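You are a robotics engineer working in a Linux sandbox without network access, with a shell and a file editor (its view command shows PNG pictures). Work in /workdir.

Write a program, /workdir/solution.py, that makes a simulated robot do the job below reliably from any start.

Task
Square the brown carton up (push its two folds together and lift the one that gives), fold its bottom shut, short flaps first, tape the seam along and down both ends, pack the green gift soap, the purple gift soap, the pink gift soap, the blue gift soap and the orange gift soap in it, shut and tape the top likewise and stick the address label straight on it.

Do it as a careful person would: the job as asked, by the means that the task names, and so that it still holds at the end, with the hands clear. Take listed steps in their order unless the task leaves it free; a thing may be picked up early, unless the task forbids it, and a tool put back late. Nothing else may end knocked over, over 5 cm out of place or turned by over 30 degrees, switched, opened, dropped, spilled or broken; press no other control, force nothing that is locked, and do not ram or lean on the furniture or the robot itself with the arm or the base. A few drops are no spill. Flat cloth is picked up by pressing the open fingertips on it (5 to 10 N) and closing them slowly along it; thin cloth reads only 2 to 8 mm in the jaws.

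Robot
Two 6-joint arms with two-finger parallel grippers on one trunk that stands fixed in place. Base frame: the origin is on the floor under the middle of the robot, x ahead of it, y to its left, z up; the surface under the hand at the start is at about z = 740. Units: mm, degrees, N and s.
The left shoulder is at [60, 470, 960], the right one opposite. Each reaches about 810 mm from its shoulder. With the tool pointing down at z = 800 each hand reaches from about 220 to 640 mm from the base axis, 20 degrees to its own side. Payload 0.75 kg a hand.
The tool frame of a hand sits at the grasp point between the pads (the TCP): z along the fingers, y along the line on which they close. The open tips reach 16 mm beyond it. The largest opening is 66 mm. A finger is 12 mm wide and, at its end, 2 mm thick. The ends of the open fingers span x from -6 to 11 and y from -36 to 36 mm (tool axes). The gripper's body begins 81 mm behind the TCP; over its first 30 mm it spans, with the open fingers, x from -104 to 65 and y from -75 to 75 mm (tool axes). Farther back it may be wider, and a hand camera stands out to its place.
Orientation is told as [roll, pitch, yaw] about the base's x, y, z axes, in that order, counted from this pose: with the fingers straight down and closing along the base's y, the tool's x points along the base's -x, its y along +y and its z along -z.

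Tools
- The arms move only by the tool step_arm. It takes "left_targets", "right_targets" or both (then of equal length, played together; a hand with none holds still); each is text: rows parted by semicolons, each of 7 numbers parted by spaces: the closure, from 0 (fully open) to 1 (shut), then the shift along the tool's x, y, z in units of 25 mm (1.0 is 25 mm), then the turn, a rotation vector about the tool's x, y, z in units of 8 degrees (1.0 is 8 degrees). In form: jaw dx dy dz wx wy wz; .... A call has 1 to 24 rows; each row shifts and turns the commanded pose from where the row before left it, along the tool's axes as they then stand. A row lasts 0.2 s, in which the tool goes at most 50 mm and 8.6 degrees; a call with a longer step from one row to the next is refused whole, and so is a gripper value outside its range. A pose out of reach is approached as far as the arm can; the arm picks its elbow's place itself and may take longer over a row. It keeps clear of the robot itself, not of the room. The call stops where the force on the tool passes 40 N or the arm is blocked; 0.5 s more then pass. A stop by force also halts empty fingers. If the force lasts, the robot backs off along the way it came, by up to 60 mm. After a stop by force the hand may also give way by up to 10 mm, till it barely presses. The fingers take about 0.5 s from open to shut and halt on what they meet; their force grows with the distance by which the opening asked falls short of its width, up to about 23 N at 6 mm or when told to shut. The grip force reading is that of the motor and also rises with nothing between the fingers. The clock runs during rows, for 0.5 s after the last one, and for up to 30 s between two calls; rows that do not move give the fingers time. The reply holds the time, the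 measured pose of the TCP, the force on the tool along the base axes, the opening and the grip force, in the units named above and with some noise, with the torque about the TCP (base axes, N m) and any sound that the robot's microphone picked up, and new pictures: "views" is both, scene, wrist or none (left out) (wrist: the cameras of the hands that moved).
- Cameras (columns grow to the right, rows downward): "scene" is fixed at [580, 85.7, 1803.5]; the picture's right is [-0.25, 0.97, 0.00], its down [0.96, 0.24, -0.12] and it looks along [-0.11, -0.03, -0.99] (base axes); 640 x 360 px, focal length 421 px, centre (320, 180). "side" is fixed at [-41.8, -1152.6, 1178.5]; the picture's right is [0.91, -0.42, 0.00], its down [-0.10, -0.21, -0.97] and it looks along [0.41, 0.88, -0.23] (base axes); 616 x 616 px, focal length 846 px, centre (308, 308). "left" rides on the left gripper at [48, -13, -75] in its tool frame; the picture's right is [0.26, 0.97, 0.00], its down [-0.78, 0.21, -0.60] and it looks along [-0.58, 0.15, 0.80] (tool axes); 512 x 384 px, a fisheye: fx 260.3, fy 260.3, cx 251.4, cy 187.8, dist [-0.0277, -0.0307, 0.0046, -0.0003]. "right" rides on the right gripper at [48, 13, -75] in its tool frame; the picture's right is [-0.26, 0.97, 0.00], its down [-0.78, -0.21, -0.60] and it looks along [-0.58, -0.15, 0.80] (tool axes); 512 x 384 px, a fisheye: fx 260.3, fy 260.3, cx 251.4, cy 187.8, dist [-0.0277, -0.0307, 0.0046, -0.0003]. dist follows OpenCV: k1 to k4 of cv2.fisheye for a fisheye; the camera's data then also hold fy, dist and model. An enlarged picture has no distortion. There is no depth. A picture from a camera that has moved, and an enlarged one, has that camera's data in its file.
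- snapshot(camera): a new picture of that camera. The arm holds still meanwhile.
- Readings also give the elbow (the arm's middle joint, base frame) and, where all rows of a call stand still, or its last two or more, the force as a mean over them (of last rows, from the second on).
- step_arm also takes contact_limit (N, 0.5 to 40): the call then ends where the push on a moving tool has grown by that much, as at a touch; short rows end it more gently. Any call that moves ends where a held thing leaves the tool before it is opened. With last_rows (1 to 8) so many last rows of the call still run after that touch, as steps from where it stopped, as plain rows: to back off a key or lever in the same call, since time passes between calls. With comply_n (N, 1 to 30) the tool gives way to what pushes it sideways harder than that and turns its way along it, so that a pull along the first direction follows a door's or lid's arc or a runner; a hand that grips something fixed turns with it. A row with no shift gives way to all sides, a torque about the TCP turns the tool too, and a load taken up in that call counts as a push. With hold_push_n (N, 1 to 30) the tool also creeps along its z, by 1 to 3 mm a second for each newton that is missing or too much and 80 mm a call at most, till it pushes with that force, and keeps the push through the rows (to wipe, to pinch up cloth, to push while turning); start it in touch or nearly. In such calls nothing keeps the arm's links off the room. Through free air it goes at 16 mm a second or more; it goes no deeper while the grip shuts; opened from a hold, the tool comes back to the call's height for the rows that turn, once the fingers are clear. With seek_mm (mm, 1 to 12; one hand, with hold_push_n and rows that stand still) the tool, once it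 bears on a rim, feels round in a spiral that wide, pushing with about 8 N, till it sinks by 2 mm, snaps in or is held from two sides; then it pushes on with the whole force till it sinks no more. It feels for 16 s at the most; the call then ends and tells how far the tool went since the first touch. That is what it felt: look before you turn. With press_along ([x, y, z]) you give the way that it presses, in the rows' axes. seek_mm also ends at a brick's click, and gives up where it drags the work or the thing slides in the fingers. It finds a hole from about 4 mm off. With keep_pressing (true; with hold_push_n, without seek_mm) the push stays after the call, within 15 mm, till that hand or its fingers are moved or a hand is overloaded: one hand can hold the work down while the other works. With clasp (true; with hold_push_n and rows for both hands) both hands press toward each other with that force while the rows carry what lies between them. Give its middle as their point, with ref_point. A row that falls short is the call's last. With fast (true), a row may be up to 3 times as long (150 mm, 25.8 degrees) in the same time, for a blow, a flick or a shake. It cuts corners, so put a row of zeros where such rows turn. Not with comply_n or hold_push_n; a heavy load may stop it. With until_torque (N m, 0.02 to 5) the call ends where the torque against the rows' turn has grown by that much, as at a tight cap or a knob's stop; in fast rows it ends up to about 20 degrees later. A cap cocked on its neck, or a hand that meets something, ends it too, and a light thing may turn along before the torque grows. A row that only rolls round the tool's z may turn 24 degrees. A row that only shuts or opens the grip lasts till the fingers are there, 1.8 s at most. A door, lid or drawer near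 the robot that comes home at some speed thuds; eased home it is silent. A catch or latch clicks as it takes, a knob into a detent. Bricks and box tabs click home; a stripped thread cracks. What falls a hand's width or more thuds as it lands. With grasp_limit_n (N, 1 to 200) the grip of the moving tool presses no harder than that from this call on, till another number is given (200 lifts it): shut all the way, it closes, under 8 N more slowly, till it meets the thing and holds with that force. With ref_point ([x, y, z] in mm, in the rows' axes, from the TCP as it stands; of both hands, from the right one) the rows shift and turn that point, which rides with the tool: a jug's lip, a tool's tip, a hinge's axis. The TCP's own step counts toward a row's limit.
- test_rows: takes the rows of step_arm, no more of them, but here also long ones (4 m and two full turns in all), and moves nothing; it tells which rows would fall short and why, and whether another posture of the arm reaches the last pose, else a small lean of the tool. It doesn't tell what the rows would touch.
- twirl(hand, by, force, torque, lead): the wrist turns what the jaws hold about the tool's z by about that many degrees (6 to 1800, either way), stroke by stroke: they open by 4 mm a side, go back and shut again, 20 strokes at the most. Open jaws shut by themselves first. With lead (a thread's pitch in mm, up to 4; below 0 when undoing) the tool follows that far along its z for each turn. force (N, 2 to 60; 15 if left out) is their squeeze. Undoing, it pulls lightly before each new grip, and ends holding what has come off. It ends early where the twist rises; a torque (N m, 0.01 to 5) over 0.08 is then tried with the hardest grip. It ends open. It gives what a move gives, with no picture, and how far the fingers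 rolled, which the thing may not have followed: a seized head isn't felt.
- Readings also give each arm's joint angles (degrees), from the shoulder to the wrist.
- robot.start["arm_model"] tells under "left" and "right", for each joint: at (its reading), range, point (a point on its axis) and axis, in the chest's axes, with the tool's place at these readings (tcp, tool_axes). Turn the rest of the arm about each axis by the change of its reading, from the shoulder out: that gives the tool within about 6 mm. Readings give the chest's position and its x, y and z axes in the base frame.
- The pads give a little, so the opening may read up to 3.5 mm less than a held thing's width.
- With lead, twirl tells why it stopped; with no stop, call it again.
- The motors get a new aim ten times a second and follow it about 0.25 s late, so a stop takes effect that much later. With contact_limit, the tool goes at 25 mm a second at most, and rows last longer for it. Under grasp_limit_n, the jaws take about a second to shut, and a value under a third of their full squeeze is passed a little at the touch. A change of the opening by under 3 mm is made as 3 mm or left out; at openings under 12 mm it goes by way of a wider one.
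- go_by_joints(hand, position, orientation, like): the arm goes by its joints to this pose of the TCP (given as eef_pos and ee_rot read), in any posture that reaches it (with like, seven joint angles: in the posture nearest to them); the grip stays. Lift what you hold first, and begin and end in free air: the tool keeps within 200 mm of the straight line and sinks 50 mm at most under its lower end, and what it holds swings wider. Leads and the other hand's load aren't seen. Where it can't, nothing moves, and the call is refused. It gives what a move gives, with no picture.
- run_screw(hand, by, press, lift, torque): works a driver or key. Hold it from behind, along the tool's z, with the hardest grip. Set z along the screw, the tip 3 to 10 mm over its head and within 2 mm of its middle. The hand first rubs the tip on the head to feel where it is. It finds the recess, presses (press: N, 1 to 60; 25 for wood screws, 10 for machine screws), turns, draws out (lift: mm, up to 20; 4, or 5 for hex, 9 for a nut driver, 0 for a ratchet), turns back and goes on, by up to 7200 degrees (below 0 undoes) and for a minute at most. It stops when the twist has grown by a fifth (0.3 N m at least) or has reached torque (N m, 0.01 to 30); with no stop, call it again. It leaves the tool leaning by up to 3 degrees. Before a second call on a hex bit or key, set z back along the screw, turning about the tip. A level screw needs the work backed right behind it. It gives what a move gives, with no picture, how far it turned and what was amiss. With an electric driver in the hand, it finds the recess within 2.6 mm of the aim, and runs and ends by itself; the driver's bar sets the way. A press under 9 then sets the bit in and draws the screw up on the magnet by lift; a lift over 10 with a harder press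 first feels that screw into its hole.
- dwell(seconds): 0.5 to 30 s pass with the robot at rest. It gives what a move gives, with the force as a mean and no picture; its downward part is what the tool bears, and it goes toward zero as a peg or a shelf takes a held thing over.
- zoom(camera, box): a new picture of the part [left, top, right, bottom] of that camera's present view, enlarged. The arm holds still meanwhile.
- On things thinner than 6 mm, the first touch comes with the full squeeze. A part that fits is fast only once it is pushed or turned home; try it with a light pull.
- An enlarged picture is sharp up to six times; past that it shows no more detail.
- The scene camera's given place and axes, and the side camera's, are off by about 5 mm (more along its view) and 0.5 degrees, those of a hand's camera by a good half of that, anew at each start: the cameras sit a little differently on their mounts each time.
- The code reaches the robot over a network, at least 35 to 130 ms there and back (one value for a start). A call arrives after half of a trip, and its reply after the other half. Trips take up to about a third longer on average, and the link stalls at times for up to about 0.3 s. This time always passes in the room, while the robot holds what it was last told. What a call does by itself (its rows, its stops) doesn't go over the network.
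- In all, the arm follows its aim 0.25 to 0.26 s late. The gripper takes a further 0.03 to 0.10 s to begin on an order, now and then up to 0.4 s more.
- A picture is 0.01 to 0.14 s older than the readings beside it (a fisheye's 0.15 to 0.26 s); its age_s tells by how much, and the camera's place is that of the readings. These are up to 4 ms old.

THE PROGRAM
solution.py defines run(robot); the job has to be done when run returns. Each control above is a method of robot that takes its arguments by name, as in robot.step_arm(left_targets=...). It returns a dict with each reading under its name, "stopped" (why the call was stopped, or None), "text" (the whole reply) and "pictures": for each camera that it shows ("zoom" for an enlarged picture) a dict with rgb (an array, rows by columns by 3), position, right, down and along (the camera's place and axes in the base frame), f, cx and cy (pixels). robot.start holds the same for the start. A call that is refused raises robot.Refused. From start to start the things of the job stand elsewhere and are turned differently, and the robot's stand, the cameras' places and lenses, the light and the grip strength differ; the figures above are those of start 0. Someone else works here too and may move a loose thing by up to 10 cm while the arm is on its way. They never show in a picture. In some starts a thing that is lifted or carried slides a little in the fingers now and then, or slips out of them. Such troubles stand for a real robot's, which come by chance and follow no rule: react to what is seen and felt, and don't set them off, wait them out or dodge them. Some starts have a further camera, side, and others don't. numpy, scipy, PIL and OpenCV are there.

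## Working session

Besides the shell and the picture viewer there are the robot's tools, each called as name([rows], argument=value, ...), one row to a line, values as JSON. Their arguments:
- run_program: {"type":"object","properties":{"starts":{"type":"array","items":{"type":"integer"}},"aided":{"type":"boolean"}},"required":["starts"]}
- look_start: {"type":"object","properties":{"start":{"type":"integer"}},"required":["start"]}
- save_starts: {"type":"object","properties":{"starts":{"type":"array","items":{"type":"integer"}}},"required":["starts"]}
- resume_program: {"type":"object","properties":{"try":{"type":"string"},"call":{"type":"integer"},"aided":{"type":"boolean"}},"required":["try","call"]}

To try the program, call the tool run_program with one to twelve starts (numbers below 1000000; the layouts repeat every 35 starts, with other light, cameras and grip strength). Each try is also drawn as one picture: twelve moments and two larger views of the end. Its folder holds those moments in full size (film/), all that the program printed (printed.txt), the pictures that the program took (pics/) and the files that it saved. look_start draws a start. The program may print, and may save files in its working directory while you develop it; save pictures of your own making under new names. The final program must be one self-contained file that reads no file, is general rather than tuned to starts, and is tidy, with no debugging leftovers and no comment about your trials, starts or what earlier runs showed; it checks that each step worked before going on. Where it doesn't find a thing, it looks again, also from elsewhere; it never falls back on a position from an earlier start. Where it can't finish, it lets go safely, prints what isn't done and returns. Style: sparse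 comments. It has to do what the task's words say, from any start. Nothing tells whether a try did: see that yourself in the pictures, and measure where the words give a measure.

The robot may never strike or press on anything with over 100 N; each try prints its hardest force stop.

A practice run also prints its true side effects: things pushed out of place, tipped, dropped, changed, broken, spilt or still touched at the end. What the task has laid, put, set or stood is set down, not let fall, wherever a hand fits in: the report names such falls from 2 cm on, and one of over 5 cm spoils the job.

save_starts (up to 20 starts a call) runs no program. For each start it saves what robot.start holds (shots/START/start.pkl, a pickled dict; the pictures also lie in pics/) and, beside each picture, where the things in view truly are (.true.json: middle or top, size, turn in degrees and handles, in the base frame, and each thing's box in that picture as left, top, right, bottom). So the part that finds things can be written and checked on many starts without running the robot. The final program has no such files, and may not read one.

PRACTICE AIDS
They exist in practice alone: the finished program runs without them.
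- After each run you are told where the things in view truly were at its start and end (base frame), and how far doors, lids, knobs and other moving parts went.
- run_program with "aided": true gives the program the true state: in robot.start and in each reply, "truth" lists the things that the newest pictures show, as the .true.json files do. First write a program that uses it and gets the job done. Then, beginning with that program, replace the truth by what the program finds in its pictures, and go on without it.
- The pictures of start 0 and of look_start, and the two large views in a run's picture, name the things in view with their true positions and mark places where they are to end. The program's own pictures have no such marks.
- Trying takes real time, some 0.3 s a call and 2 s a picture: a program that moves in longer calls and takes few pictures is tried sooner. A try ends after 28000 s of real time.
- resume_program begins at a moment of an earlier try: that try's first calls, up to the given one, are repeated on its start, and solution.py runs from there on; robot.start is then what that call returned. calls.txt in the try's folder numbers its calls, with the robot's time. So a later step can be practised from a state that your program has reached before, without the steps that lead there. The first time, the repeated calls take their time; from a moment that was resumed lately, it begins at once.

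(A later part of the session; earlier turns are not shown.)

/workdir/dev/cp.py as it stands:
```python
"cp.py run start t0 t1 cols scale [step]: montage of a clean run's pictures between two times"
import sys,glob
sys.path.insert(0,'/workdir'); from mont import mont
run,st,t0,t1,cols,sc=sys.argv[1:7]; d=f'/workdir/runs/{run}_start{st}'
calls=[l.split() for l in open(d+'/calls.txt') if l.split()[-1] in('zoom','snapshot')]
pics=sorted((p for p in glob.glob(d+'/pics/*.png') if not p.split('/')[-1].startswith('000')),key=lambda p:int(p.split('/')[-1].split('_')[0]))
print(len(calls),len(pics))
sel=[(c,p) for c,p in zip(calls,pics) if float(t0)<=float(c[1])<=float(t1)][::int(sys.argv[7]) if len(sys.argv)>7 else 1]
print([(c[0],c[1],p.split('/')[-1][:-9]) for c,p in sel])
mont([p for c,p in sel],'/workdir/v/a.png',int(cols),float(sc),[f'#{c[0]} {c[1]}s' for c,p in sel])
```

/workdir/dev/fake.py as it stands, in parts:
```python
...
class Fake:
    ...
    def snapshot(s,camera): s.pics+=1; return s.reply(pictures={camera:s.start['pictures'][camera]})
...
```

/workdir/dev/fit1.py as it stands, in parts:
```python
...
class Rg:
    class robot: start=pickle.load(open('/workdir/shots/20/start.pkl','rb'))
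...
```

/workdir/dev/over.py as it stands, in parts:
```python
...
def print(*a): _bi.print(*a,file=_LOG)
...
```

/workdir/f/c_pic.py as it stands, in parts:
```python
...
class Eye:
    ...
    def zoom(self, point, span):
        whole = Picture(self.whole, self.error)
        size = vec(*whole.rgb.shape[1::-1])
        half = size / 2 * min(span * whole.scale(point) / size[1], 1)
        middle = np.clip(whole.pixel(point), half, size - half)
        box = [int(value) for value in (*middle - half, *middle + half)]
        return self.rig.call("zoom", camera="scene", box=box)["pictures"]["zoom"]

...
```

```bash
cd /workdir && cat dev/over.py; cat dev/log.py
```

```text
# ---- development overlay (not part of the final program)
import pickle as _pk, os as _os, json as _js, time as _tm, traceback as _tb
np.set_printoptions(precision=1, suppress=True, linewidth=170)
class Dev:
    r=None; n=0; truth={}; t=0; t0=_tm.time(); tag=''; meta=None
_LOG=open('log.txt','w',buffering=1); import builtins as _bi
def print(*a): _bi.print(*a,file=_LOG)
_call=Rig.call
def _logged(self,tool,**k):
    Dev.n+=1; f=getattr(self.robot,tool)
    class P:
        Refused=self.robot.Refused
        def __getattr__(s,name):
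            def g(**kw):
                r=f(**kw); Dev.t=r.get('time_s',Dev.t); Dev.r=r if 'left_force' in r else Dev.r
                for t in r.get('truth',None) or []: Dev.truth[t['name'].replace('brown carton ','')]=dict(t,t=Dev.t,n=Dev.n)
                for cam,p in (r.get('pictures') or {}).items():
                    _os.makedirs('shot',exist_ok=True)
                    _pk.dump(dict({a:b for a,b in p.items() if a!='rgb'},png=cv2.imencode('.png',p['rgb'][...,::-1])[1],camera=kw.get('camera'),truth=r.get('truth'),tag=Dev.tag,meta=Dev.meta),open(f'shot/{Dev.n:04d}.pkl','wb'))
                for ln in r['text'].split('\n'):
                    if tool not in ('zoom','snapshot','test_rows') and ln.strip() and not ln.startswith(('time_s','left_','right_','chest ','stopped in','stops so far','left joints allow','right joints allow')): print(f'#{Dev.n} NOTE',ln[:150])
                if r['stopped']: print(f'#{Dev.n} STOP',r['stopped'][:80])
                for h in ('left','right'):
                    if tool=='step_arm' and h+'_targets' in kw and (r['stopped'] or norm(r[h+'_force'])>27): print(f'#{Dev.n} FORCE',h[0],round(norm(r[h+'_force'])),np.round(r[h+'_force']),np.delete(r[h+'_joint angles'],2).round(),[f'{f.name}' for f in _tb.extract_stack()[-12:-3] if f.name not in ('g','move','play','call','told','attempt','drive','run','<lambda>','_logged')][-3:])
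                return r
            return g
    robot=self.robot; self.robot=P()
    try: return _call(self,tool,**k)
    finally: self.robot=robot
Rig.call=_logged

# ---- development logging
import io as _io, sys as _sys
def fresh(k,age=1): t=Dev.truth.get(k); return t if t and Dev.n-t['n']<age else None
def true_middle():
    for a,b in (('brown carton','back wall'),('left wall','right wall')):
        if fresh(a,4) and fresh(b,4):
            p,q=vec(*Dev.truth[a]['centre']),vec(*Dev.truth[b]['centre']); return (p+q)/2,p-q,a[0]
    return None,None,None
def hinges():
    K=('right wall','right bottom flap','left bottom flap','front bottom flap','back bottom flap','right top flap','left top flap','front top flap','back top flap')
    v=[f"{Dev.truth[k]['now']:.0f}" if fresh(k,4) else '?' for k in K]; return f"w{v[0]} b[{' '.join(v[1:5])}] t[{' '.join(v[5:])}]"
def say(*a): print(f'#{Dev.n}',*a)
_look=Job.look
def look(s,*expected,**k):
    Dev.tag='look '+Dev.step; e=expected[0] if expected else s.carton; Dev.meta=dict(stance=e.stance,state=e.state,freedom=k,error=s.eye.error)
    c=_look(s,*expected,**k); m,d,w=true_middle(); Dev.meta=None; Dev.tag=Dev.step; err=''
    if m is not None:
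        Dev.off=m-c.middle; err=f'true-est {Dev.off}'
        if abs(d[2])<20 and norm(d)>100 and c.stance!=LYING: err+=f' {wrap(bearing(d)-c.angle,90):.0f}'
    say('look',c.stance[:6],c.state.round().astype(int),'moved',(c.state-e.state)[:3].round().astype(int),err,hinges()); return c
Job.look=look
def peek(job,point,span):
    "a picture for me only"
    side=job.rig.robot_pictures.get('side')
    if side is None: return job.eye.zoom(point,span)
    p=Picture(side); h=min(span*p.scale(point)/2,308); m=np.clip(p.pixel(point),h,616-h); job.rig.call('zoom',camera='side',box=[int(v) for v in (*m-h,*m+h)])
def true_gun(arm):
    g=fresh('red tape gun')
    if not g: return None,None
    hp=vec(*g['handles'][0]); d=vec(*g['centre'])-hp; G0=arm.rot@Dev.held.axes
    def f(r):
        G=turn(r)@G0; return np.r_[G@vec(93.5,17.5,0)-d,2*(acos(G[2,2])-g['tilt']),.03*r]
    G=turn(least_squares(f,ZERO+.01).x)@G0
    return hp+G@vec(232.5,-33,0),G
_move=Arm.move
def move(s,*w,**k):
    _move(s,*w,**k)
    if Dev.zs is not None: Dev.zs.append('%.1f/%.0f'%(s.at[2]-740,Dev.r[s.name+'_force'][2]))
    if _sys._getframe(1).f_code.co_name=='lift_fold' and k.get('speed')==40: Dev.lift.append('%.0f/%.1f/%.0f,%.0f'%(s.rig.left.force[2],s.rig.left.at[2]-740,s.lag[1],s.lag[2]))
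    if Dev.gun and norm(s.tip)>100:
        j=Dev.job; b=j.carton; peek(j,s.at+UP*40,380); X,G=true_gun(s); f=lambda v:vec(v@b.u,v@b.n,v[2])
        say('gun goal',f(s.goal.at-b.top).round(),'read',f(s.at-b.top).round(),'F%.0f g%.1f'%(norm(s.row.push),s.gap),*(() if X is None else ('true',f(X-Dev.off*vec(1,1,0)-b.top).round(),'tool',((X-Dev.off*vec(1,1,0)-s.at)@s.rot).round(),'tilt %.0f lean %.0f swing %.0f'%(atan(-f(G[:,0])[0],-G[2,0]),acos(G[2,2])-90,wrap(bearing(G[:,2])-b.angle+180)))))
Arm.move=move
_feel=Arm.feel
def feel(s,*a,**k):
    Dev.zs=[]
    try: x=_feel(s,*a,**k); return x
    finally: say('felt',s.name,' '.join(Dev.zs)); Dev.zs=None
Dev.zs=None
Arm.feel=feel
_grip=Arm.grip
def grip(s,jaw,*a,**k):
    _grip(s,jaw,*a,**k)
    if jaw==1: say('gap',s.gap,'N',Dev.r[s.name+'_finger_force'],'lag',s.lag)
Arm.grip=grip
_follow=Rig.follow
def follow(s,ways,**k):
    n=Dev.n; _follow(s,ways,**k); b=s.carton; f=lambda v:vec(v@b.u,v@b.n,v[2]).round()
    if Dev.peek: peek(Dev.job,b.top+UP*30,420)
    say('followed',Dev.n-n,*[f'{a.name[0]} at {f(a.at-b.top)} lag {f(a.lag)} push {f(a.row.push)}' for a in ways],*([hinges()] if Dev.peek else []))
Rig.follow=follow
def traced(name):
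    f=getattr(Job,name)
    def g(s,*a,**k):
        r=f(s,*a,**k); say('end',name,*[f'{x.name[0]}z{x.at[2]:.0f}' for x in s.rig.arms if x.busy]); return r
    setattr(Job,name,g)
for _n in 'pin hold_shut take_gun put_gun'.split(): traced(_n)
class _P(_pk.Pickler):
    def persistent_id(s,o):
        if o is Dev.robot: return 'robot'
        if isinstance(o,type) and globals().get(o.__name__) is o and o.__module__==Job.__module__: return o.__name__
class _U(_pk.Unpickler):
    def persistent_load(s,i): return Dev.robot if i=='robot' else globals()[i]
Dev.after=lambda i,job:None; Dev.start=int(_os.getcwd().split('_start')[1]); Dev.peek=False; Dev.step=''; Dev.gun=False; Dev.off=ZERO
def drive(robot,resume=None,last=99,peeks=False):
    "resume=(run folder, step index)"
    Dev.robot=robot; first=0; Dev.troubles=0; Dev.tb=Dev.t=robot.start['time_s']; Dev.peek=peeks
    if resume:
        import glob
        first=resume[1]; Dev.n,Dev.off,job=_U(open(glob.glob(f"/workdir/runs/{resume[0]}_start{_os.getcwd().split('_start')[1]}/ck{first}.pkl")[0],'rb')).load()
        for a in job.rig.arms: a.read(robot.start)
        job.carton=job.rig.carton
    else:
        job=Job(robot); job.rig.robot_pictures=robot.start['pictures']
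    Dev.job=job
    for i,(name,step) in list(enumerate(job.steps()))[first:last+1]:
        _P(open(f'ck{i}.pkl','wb')).dump((Dev.n,Dev.off,job)); Dev.step=Dev.tag=name; say('==',i,name,f't{Dev.t:.0f} real{_tm.time()-Dev.t0:.0f}')
        def told():
            if Dev.t-Dev.tb>2700 or Dev.troubles>6: raise RuntimeError('cap')
            try: return step()
            except Trouble as e:
                Dev.troubles+=1; say('TROUBLE',str(e)[:150],[f'{f.name}:{f.lineno}' for f in _tb.extract_tb(e.__traceback__)[1:5]],*[f'{a.name[0]}{a.at.round()} gap{a.gap}' for a in job.rig.arms])
                try: peek(job,job.carton.middle,600); job.eye.overview(); say(hinges())
                except Exception: pass
                raise
        try: job.attempt(told)
        except Exception as e:
            say('FAILED',repr(e),[f'{f.name}:{f.lineno}' for f in _tb.extract_tb(e.__traceback__)[1:6]])
            try: peek(job,job.carton.middle,600); job.eye.overview(); say(hinges())
            except Exception: pass
            return
        Dev.after(i,job)
        if i==0: say('zero',job.left.zero,job.right.zero,'bounds',round(job.edge),round(job.right_bound),round(job.left_bound),job.rig.card,'n',len(job.eye.sights))
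    say('DONE',f't{Dev.t:.0f} real{_tm.time()-Dev.t0:.0f}')


_refined=refined
def refined(picture,thing,shape,*a,**k):
    r=_refined(picture,thing,shape,*a,**k)
    if picture.place[2]<1300 and len(a)==2 and a[0]>10: say('glance',None if r is None else ((r.middle-thing.middle)[:2].round(),round(r.angle-thing.angle)))
    return r
_tp=taped_part
def taped_part(*a): r=_tp(*a); say('taped %.2f'%r); return r
_rt=Job.run_tape
def run_tape(s,gun,ends): _rt(s,gun,ends); say('ends',ends)
Job.run_tape=run_tape
_fl=find_label
def find_label(picture,near,*a):
    r=_fl(picture,near,*a); say('label',r and ((r.middle-near)[:2].round(),round(r.angle-(a[1] if len(a)>1 else 0),1))); return r

_lf=Job.lift_fold
def lift_fold_(s,f):
    Dev.lift=['dip%.0f %.0f/%.1f'%(acos(s.left.rot[2,2])-90,s.left.force[2],s.left.at[2]-740)]
    try: _lf(s,f)
    finally: say('lift',*Dev.lift)
Job.lift_fold=lift_fold_

_bel=Gun.believe
def believe(s,st): Dev.held=s; _bel(s,st)
Gun.believe=believe
def gun_line(g):
    s,b=g.arm,g.box; X,G=true_gun(s); f=lambda v:vec(v@b.u,v@b.n,v[2])
    out=['goal',f(s.goal.at-b.top).round(),'read',f(s.at-b.top).round(),'F%.0f g%.1f'%(norm(s.row.push),s.gap)]
    if X is not None: out+=['true',f(X-Dev.off*vec(1,1,0)-b.top).round(),Rotation.from_matrix(s.rot.T@G@GUN_IN_HAND.T).as_euler('yzx',True).round(),'tls %.0f %.0f %.0f'%(atan(-f(G[:,0])[0],-G[2,0]),acos(G[2,2])-90,wrap(bearing(G[:,2])-b.angle+180))]
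    return out
_see=Gun.see
def see(s,face):
    Dev.meta=dict(q=s.arm.q,zero=s.arm.zero,error=s.eye.error,box=s.box.state,off=Dev.off,prior=s.state); Dev.tag='gun'; Dev.score=0
    try: r=_see(s,face)
    finally: Dev.meta=None; Dev.tag=Dev.step
    say('see',face,s.state.round(),'%.2f'%Dev.score,*gun_line(s)); return r
Gun.see=see
_fit=Edges.fit
def fit_(s,*a): r=_fit(s,*a); Dev.score=r[1]; return r
Edges.fit=fit_
_st=Gun.stroke
def stroke(s,*a):
    k=len(s.sounds); r=_st(s,*a); n=s.sounds[k:].count('rip'); peek(Dev.job,s.arm.at+UP*40,380); say('stroke',a,r,n,*gun_line(s)); return r
Gun.stroke=stroke
```

View /workdir/runs/144_start179/film.png

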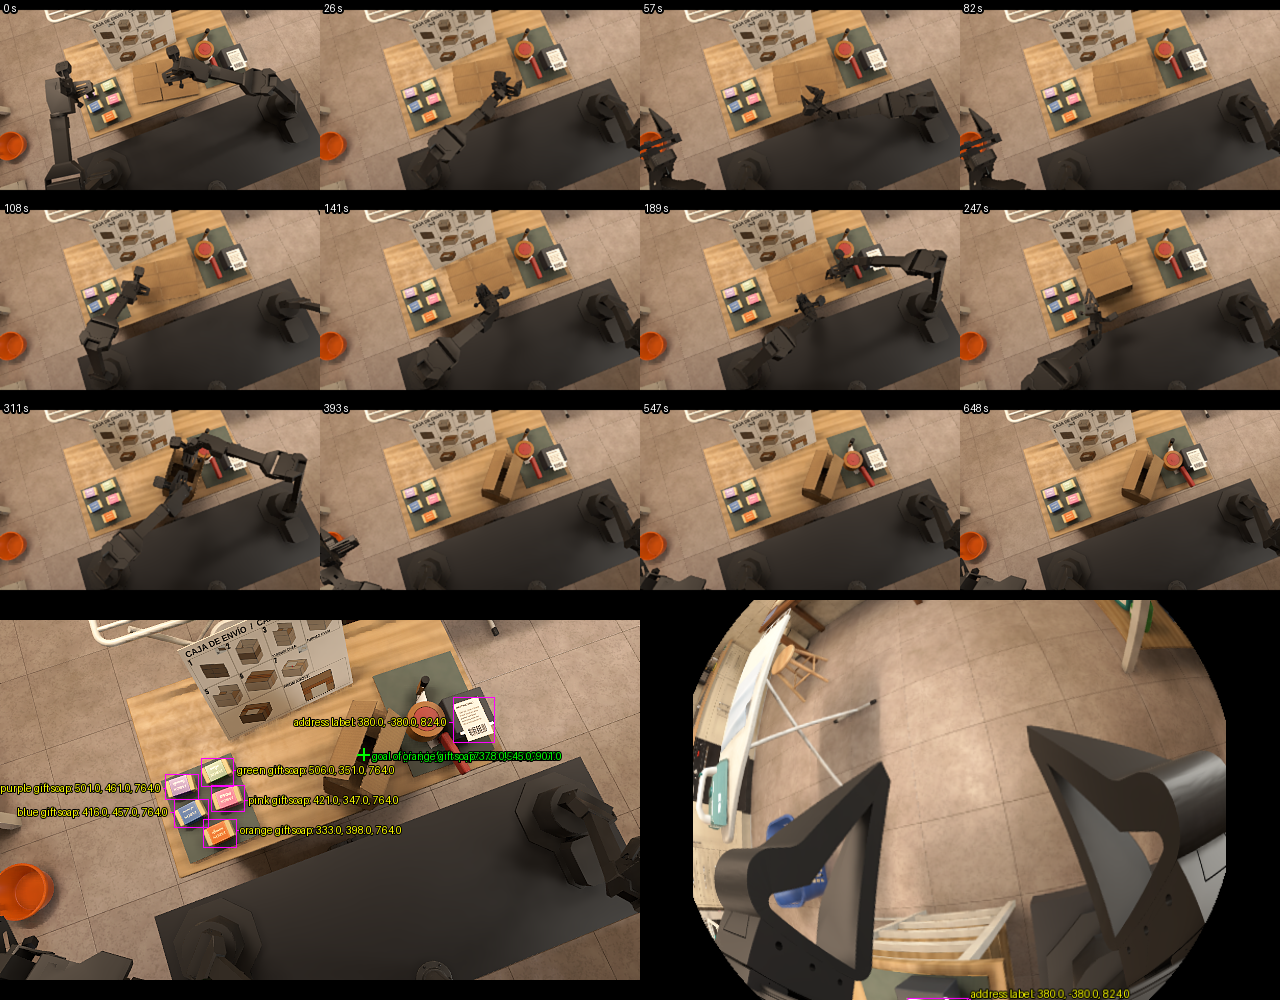

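```bash
cd /workdir && sed -n '215,346p' runs/144_start179/calls.txt | cut -c1-150 | awk '{printf "%s %s %s%s | ", $1,$2,substr($4,1,4), (NF>4? " !!"$0:"")} END{print ""}'; ls runs/144_start179
```

```text
215 370.7 step | 216 371.7 step | 217 377.3 dwel | 218 380.2 step | 219 385.1 step | 220 385.2 zoom | 221 392.7 zoom | 222 399.0 step | 223 400.0 step | 224 401.0 step | 225 402.0 step | 226 403.2 step | 227 404.4 step | 228 405.4 step | 229 406.3 step | 230 407.1 step | 231 407.9 step | 232 408.9 step | 233 409.9 step | 234 411.0 step | 235 417.5 step | 236 418.9 step | 237 420.4 step | 238 420.5 zoom | 239 421.8 step | 240 422.8 step | 241 423.8 step | 242 424.9 step | 243 425.9 step | 244 426.9 step | 245 427.9 step | 246 428.7 step | 247 429.7 step | 248 432.9 step | 249 436.0 step | 250 437.0 step | 251 438.6 step | 252 440.5 step | 253 441.8 step | 254 443.6 step | 255 444.9 step | 256 446.9 step | 257 447.7 go_b | 258 448.5 go_b | 259 454.0 step | 260 455.1 step | 261 455.1 zoom | 262 479.8 zoom | 263 485.3 step | 264 486.7 step | 265 487.7 step | 266 488.7 step | 267 489.7 step | 268 490.9 step | 269 491.9 step | 270 493.1 step | 271 493.9 step | 272 494.8 step | 273 496.0 step | 274 497.0 step | 275 498.0 step | 276 502.4 step | 277 503.9 step | 278 504.9 step | 279 505.9 step | 280 506.0 zoom | 281 507.2 step | 282 508.4 step | 283 510.4 step | 284 511.6 step | 285 513.4 step | 286 514.2 go_b | 287 515.1 go_b | 288 520.5 step | 289 521.5 step | 290 521.6 zoom | 291 546.8 zoom | 292 552.4 step | 293 553.8 step | 294 554.8 step | 295 555.8 step | 296 557.0 step | 297 558.0 step | 298 559.1 step | 299 559.9 step | 300 560.9 step | 301 561.9 step | 302 562.9 step | 303 564.0 step | 304 568.0 step | 305 569.5 step | 306 570.5 step | 307 571.5 step | 308 571.6 zoom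 | 309 573.0 step | 310 574.8 step | 311 576.8 step | 312 578.0 step | 313 579.8 step | 314 580.6 go_b | 315 581.4 go_b | 316 586.8 step | 317 587.9 step | 318 588.0 zoom | 319 606.8 zoom | 320 612.3 step | 321 613.7 step | 322 614.5 step | 323 615.5 step | 324 616.7 step | 325 617.8 step | 326 619.0 step | 327 619.8 step | 328 620.6 step | 329 621.4 step | 330 622.4 step | 331 623.4 step | 332 624.5 step | 333 628.5 step | 334 629.9 step | 335 630.9 step | 336 631.9 step | 337 632.0 zoom | 338 633.5 step | 339 634.7 step | 340 636.5 step | 341 637.7 step | 342 639.5 step | 343 640.3 go_b | 344 641.1 go_b | 345 646.5 step | 346 647.5 step | 
calls.txt
film
film.png
pics
printed.txt
solution.py
```

```bash
cd /workdir && python3 dev/cp.py 144 179 390 640 4 0.6
```

```text
33 33
[('221', '392.7', '257'), ('238', '420.5', '276'), ('261', '455.1', '300'), ('262', '479.8', '301'), ('280', '506.0', '321'), ('290', '521.6', '331'), ('291', '546.8', '332'), ('308', '571.6', '350'), ('318', '588.0', '361'), ('319', '606.8', '362'), ('337', '632.0', '381')]
```

View /workdir/v/a.png

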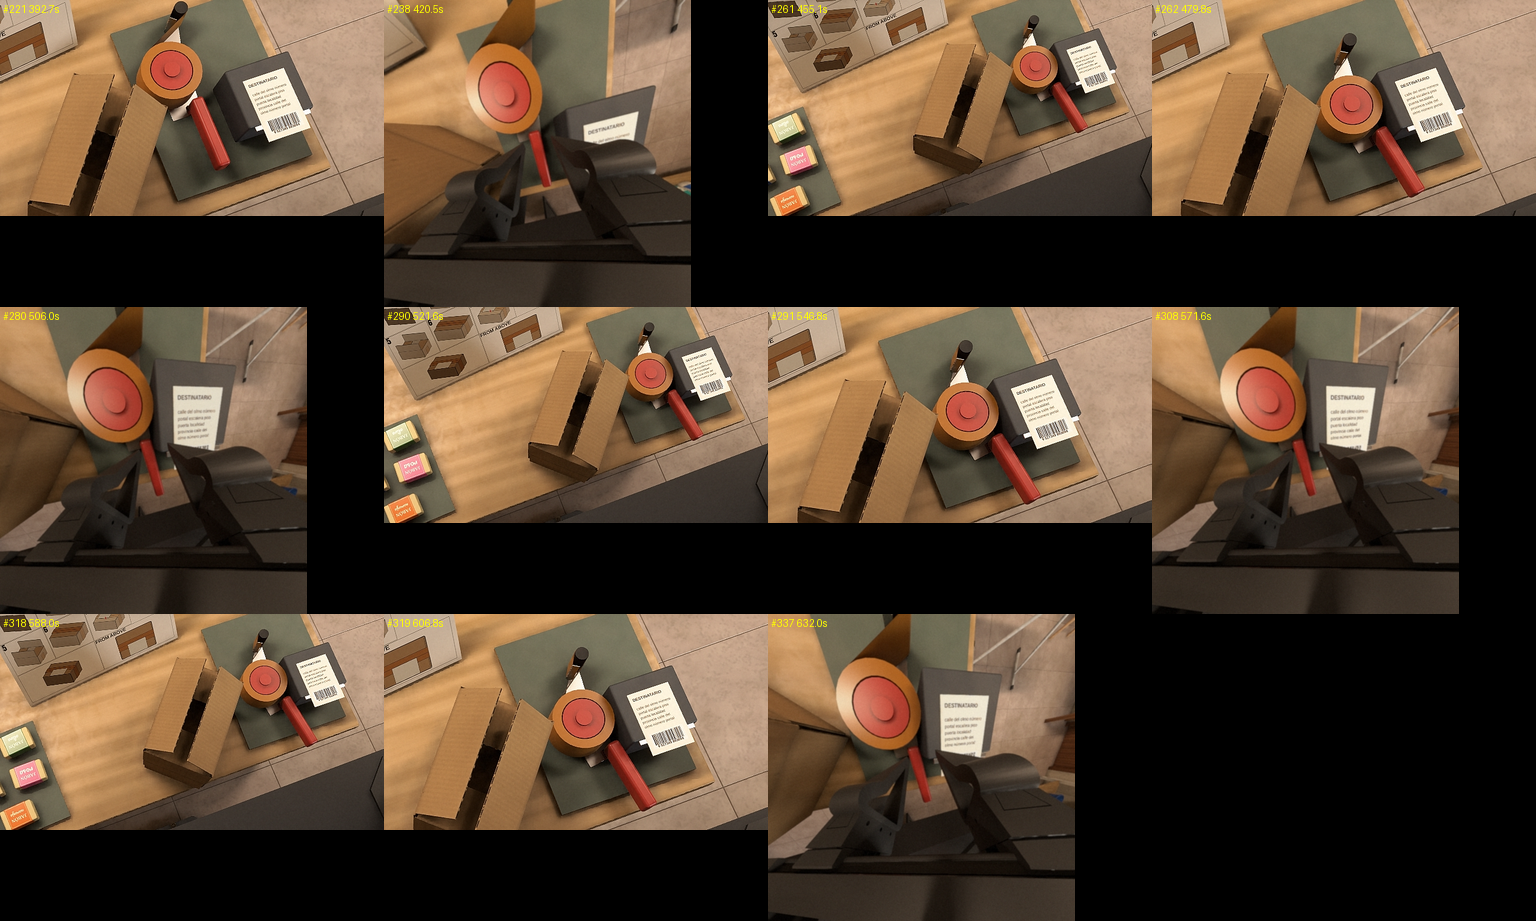

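```bash
cd /workdir && cat > solution.py <<'E'
import numpy as np
def run(robot):
    print(robot.start['text'][:1500])
    r=robot.zoom(camera='scene',box=[300,20,560,170])
    for t in r['truth']:
        if 'soap' not in t['name']: print({k:v for k,v in t.items() if k in('name','centre','size','turn','handles','tilt','yaw')})
    robot.snapshot(camera='right'); robot.snapshot(camera='left')
    try: robot.snapshot(camera='side')
    except Exception as e: print(e)
E
```

```text
(no output)
```

resume_program(try="144_start179", call=281, aided=true)

```text
start 179: the program ran to its end; ended at 508 s after 4 calls; force stops 1, the hardest at 40 N; side effects: parcel label feed is still touched; parcel back bottom is still touched; parcel front bottom is still touched; picture: runs/145_start179/film.png
truly, at the start (base frame, mm): brown carton middle [445.0, 102.0, 742.0], turned -100.0 degrees; green gift soap middle [506.0, 351.0, 764.0], turned 96.0 degrees; brown carton inside top [406.0, 109.0, 818.0], turned -100.0 degrees; purple gift soap middle [501.0, 461.0, 764.0], turned 89.0 degrees; pink gift soap middle [421.0, 347.0, 764.0], turned 91.0 degrees; blue gift soap middle [416.0, 457.0, 764.0], turned 98.0 degrees; orange gift soap middle [333.0, 398.0, 764.0], turned 95.0 degrees; address label middle [380.0, -380.0, 824.0], turned -91.0 degrees; brown carton back bottom flap middle [337.0, -31.0, 751.0], turned to 0.0 degrees (shut 90.0, open 0.0); brown carton back wall middle [420.0, -46.0, 751.0], turned to 178.0 degrees (shut 90.0, open 0.0); brown carton front bottom flap middle [363.0, 116.0, 742.0], turned to 0.0 degrees (shut 90.0, open 0.0); brown carton left bottom flap middle [373.0, 150.0, 748.0], turned to 0.0 degrees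 (shut 90.0, open 0.0); brown carton back top flap middle [502.0, -60.0, 751.0], turned to 0.0 degrees (shut 90.0, open 0.0); brown carton left wall middle [451.0, 137.0, 748.0], turned to 2.0 degrees (shut 90.0, open 0.0); brown carton front top flap middle [528.0, 88.0, 742.0], turned to 0.0 degrees (shut 90.0, open 0.0); brown carton left top flap middle [530.0, 123.0, 748.0], turned to 0.0 degrees (shut 90.0, open 0.0)
truly, at the end (base frame, mm): brown carton middle [331.0, -105.0, 861.0], turned -40.0 degrees; green gift soap middle [506.0, 351.0, 764.0], turned 96.0 degrees; brown carton inside top [380.0, -46.0, 901.0], turned -40.0 degrees; purple gift soap middle [501.0, 461.0, 764.0], turned 89.0 degrees; pink gift soap middle [421.0, 347.0, 764.0], turned 91.0 degrees; blue gift soap middle [416.0, 457.0, 764.0], turned 98.0 degrees; orange gift soap middle [333.0, 398.0, 764.0], turned 95.0 degrees; address label middle [380.0, -380.0, 824.0], turned -91.0 degrees; brown carton left bottom flap middle [325.0, -2.0, 901.0], turned to 94.1 degrees (shut 90.0, open 0.0); brown carton left wall middle [297.0, 23.0, 861.0], turned to 87.4 degrees (shut 90.0, open 0.0); red tape gun middle [397.0, -281.0, 778.0], turned 8.0 degrees; label feeder middle [406.0, -380.0, 786.0], turned -91.0 degrees; brown carton front bottom flap middle [356.0, -76.0, 910.0], turned to 85.3 degrees (shut 90.0, open 0.0); brown carton back bottom flap middle [410.0, -21.0, 909.0], turned to 87.0 degrees (shut 90.0, open 0.0); tape board middle [462.0, -315.0, 744.0], turned -91.0 degrees; brown carton left top flap middle [297.0, 23.0, 782.0], turned to -0.0 degrees (shut 90.0, open 0.0)
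truly, parts that move: brown carton back bottom flap turns from 90 (shut) to 0 (open) degrees: 0 at the start, -1.6 to 90.4 on the way, 87 at the end; brown carton back wall turns from 90 (shut) to 0 (open) degrees: 178 at the start, 45 to 178 on the way, 92.6 at the end; brown carton front bottom flap turns from 90 (shut) to 0 (open) degrees: 0 at the start, -4.5 to 90.5 on the way, 85.3 at the end; brown carton left bottom flap turns from 90 (shut) to 0 (open) degrees: 0 at the start, 0 to 156.8 on the way, 94.1 at the end; brown carton back top flap turns from 90 (shut) to 0 (open) degrees: 0 at the start, -1.4 to 2.3 on the way, 0.4 at the end; brown carton left wall turns from 90 (shut) to 0 (open) degrees: 2 at the start, 2 to 135 on the way, 87.4 at the end; brown carton front top flap turns from 90 (shut) to 0 (open) degrees: 0 at the start, 0 to 6.9 on the way, 1.6 at the end; brown carton left top flap turns from 90 (shut) to 0 (open) degrees: 0 at the start, 0 to 0 on the way, -0 at the end
time_s: 507.2
left_eef_pos: [299.2, 12.6, 932.0]
left_ee_rot: [-3.0, -43.0, -36.7]
left_force: [-1.4, -0.3, 4.9]
left_wrist_torque: [0.26, 0.06, 0.2]
left_finger_gap: 65.8
left_finger_force: 0.1
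left_joint angles: [69.6, 15.2, 0.0, 106.2, -46.2, 26.7, 67.7]
left_elbow: [106.9, 342.9, 1234.1]
right_eef_pos: [353.6, -308.8, 832.4]
right_ee_rot: [16.3, 16.2, -168.4]
right_force: [-0.7, 0.0, -0.1]
right_wrist_torque: [0.09, -0.2, 0.21]
right_finger_gap: 40.3
right_finger_force: 1.0
right_joint angles: [41.8, 10.4, 0.0, 129.0, -35.5, 40.5, -120.2]
right_elbow: [143.9, -394.8, 1244.0]
right joints allow a turn about the tool's z of: [290.0, -50.0]
chest position: [-0.2, 0.1, 960.0]
chest axes: [[1.0, 0.0, 0.0002], [0.0, 1.0, -0.0002], [-0.0002, 0.0002, 1.0]]
stops so far: 1, the hardest at 40 N
stopped in row 3 (right hand): the force on the tool passed its limit at 40 N (the readings are from after the stop); the commanded pose is now the measured one
{'name': 'brown carton', 'centre': [331.0, -105.0, 861.0], 'size': [220.0, 91.0, 4.0], 'yaw': -40.0, 'tilt': 90}
{'name': 'brown carton inside', 'size': [208.0, 138.0], 'yaw': -40.0}
{'name': 'address label', 'centre': [380.0, -380.0, 824.0], 'size': [76.0, 114.0, 0.0], 'yaw': -91.0, 'tilt': 0}
{'name': 'brown carton left bottom flap', 'centre': [325.0, -2.0, 901.0], 'handles': [[363.0, -5.0, 898.0]]}
{'name': 'brown carton left wall', 'centre': [297.0, 23.0, 861.0]}
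{'name': 'red tape gun', 'centre': [397.0, -281.0, 778.0], 'size': [307.0, 125.0, 58.0], 'yaw': 8.0, 'tilt': 0, 'handles': [[307.0, -311.0, 778.0]]}
{'name': 'label feeder', 'centre': [406.0, -380.0, 786.0], 'size': [120.0, 118.0, 75.0], 'yaw': -91.0, 'tilt': 0}
{'name': 'brown carton front bottom flap', 'centre': [356.0, -76.0, 910.0], 'handles': [[347.0, -30.0, 913.0]]}
{'name': 'brown carton back bottom flap', 'centre': [410.0, -21.0, 909.0], 'handles': [[419.0, -67.0, 911.0]]}
{'name': 'tape board', 'centre': [462.0, -315.0, 744.0], 'size': [260.0, 340.0, 9.0], 'yaw': -91.0, 'tilt': 0}
{'name': 'brown carton left top flap', 'centre': [297.0, 23.0, 782.0], 'handles': [[297.0, 23.0, 752.0]]}
```

```bash
cd /workdir && python3 dev/cp.py 144 178 1000 1260 3 0.8; ls runs/144_start178/film; cat f/d_fit.py | sed -n 60,161p
```

```text
64 64
[('583', '1028.4', '639'), ('599', '1060.5', '655'), ('651', '1135.2', '708'), ('660', '1174.4', '718'), ('670', '1215.2', '729')]
00_0s.png
01_40s.png
02_90s.png
03_129s.png
04_187s.png
05_290s.png
06_404s.png
07_633s.png
08_744s.png
09_873s.png
10_1078s.png
11_1255s.png
def placed(points, states):
    """Points of a shape in the base frame, for states that begin with x, y and a turn."""
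    x, y, angle = states[:, :3, None, None].transpose(1, 0, 2, 3)
    along, across, z = np.moveaxis(points, -1, 0)
    return np.stack([x + along * cos(angle) - across * sin(angle), y + along * sin(angle) + across * cos(angle),
                     z + 0 * x], axis=-1)


def prism(outline, bottom, top):
    return [[(*a, bottom), (*b, bottom), (*b, top), (*a, top)] for a, b in zip(outline, np.roll(outline, -1, axis=0))]


def block(length, width, bottom, top):
    """The shape of a block's top and sides; with no height, of a sheet."""
    ring = np.array([(-1, -1), (1, -1), (1, 1), (-1, 1)]) * vec(length, width) / 2
    quads = [[(*corner, top) for corner in ring]] + (prism(ring, bottom, top) if top > bottom else [])
    return lambda states: placed(np.array(quads), states)


def drooping_label(z):
    """The shape of the label round the place where it is pinched, at this height."""
    held = np.array([(-5, -13, z), (32, -13, z + 8), (106, -13, z - 11)])
    free = held + (-2, 74, -18)
    quads = np.array([[held[i], held[i + 1], free[i + 1], free[i]] for i in (0, 1)])
    return lambda states: placed(quads, states)


LYING, ON_FLAPS, ON_END, STANDING = "lying", "on its flaps", "on its end", "standing"
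LONG, SHORT, DEEP, FLAP, TAPE = 111.5, 76.5, 48, 75, 48


class Carton:
    """Where the carton is and how it is folded. On the table, `u` runs along it and `n` across it.

    Its state is x, y, the bearing of n, the angle between its walls, and how far the upper flaps at
    +u, -u, +n and -n are folded in. A lying carton is placed by the middle of its lowest wall.
    """

    LEVER = vec(1, 1, 2, 1.8, 1, 1, 1, 1)

    def __init__(self, stance, place, angle, corner=90, flaps=(0, 0, 0, 0)):
        self.stance, self.angle, self.corner, self.flaps = stance, angle, corner, vec(*flaps)
        self.state = vec(place[0], place[1], angle, corner, *flaps)
        self.taped = all(self.flaps == 90)
        self.n, self.u = heading(angle), heading(angle + 90)
        self.height = {LYING: 0, ON_FLAPS: 2 * DEEP + FLAP - 2, ON_END: 2 * LONG, STANDING: 2 * DEEP - 1}[stance]
        self.top = level(place, TABLE + self.height)
        self.corners = self.panels(self.state[None]).reshape(-1, 3)
        self.middle = self.corners.reshape(4, 12, 3)[:, :4].mean(axis=(0, 1))

    def at(self, along, across, up):
        return self.top + self.u * along + self.n * across + UP * up

    def moved(self, place, angle):
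        return Carton(self.stance, place, angle, self.corner, self.flaps)

    def is_near(self, other):
        return norm(self.top - other.top) < 22 and abs(self.angle - other.angle) < 10

    def folded(self, *flaps):
        return Carton(self.stance, self.top, self.angle, self.corner, flaps)

    def panels(self, states):
        count, quads = len(states), []
        lower = np.full(count, 0 if self.stance in (LYING, ON_FLAPS) else 90)
        for upper, (out, depth, half, hinge) in zip(states[:, 4:].T, (
                (vec(1, 0, 0), LONG, SHORT, DEEP - 5), (vec(-1, 0, 0), LONG, SHORT, DEEP - 5),
                (vec(0, 1, 0), SHORT, LONG, DEEP - 1), (vec(0, -1, 0), SHORT, LONG, DEEP - 1))):
            side, foot = np.cross(UP, out), np.tile(out * (depth - 1), (count, 1))
            quads.append([foot + side * a * (half - 1) + UP * b * hinge for a, b in ((-1, -1), (1, -1), (1, 1), (-1, 1))])
            for way, angle in ((UP, upper[:, None]), (-UP, lower[:, None])):
                bare = FLAP - TAPE / 2 * (self.taped and half == LONG and way is UP)
                root, flap = foot + way * hinge, bare * (way * cos(angle) - out * sin(angle))
                quads.append([root + side * a * (half - 4) + b * flap for a, b in ((-1, 0), (1, 0), (1, 1), (-1, 1))])
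        u, n, h = np.array(quads).transpose(3, 2, 0, 1)
        corner = states[:, 3, None, None]
        if self.stance == LYING:
            n = n + SHORT - 1
            points = h, u - n * cos(corner), TABLE + 3 + n * sin(corner) + np.minimum(n, 4) * cos(corner)
        elif self.stance == ON_END:
            points = n, -h, TABLE + LONG + u
        else:
            points = n * sin(corner), u - n * cos(corner), self.top[2] - DEEP + 1 + h
        return placed(np.stack(points, axis=-1), states)

    def tumbled(self, place, rot, gap):
        """A function that takes a pose along as the carton is turned by `rot` and held `gap` above `place`."""
        middle = level(place, TABLE + gap - ((self.corners - self.middle) @ rot.T)[:, 2].min())
        return lambda pose: pose._replace(at=middle + rot @ (pose.at - self.middle), rot=rot @ pose.rot)

    def roof(self, points, clearance=35):
        """How high a hand must stay over these places."""
        local, corners = ((p - self.top) @ np.array([self.u, self.n]).T for p in (points, self.corners))
        outside = np.maximum(corners.min(axis=0) - local, local - corners.max(axis=0)).max(axis=1)
        return np.where(outside < clearance, self.corners[:, 2].max() + .63 * clearance, 0)

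    def fitted(self, edges, shift, swing, corner=0, flaps=0):
        span = np.r_[shift, shift, swing, corner, np.ones(4) * flaps * (not self.taped)]
        state, score = edges.fit(self.panels, self.state, span, self.LEVER)
        return Carton(self.stance, state, state[2], state[3], state[4:].round()), score
```

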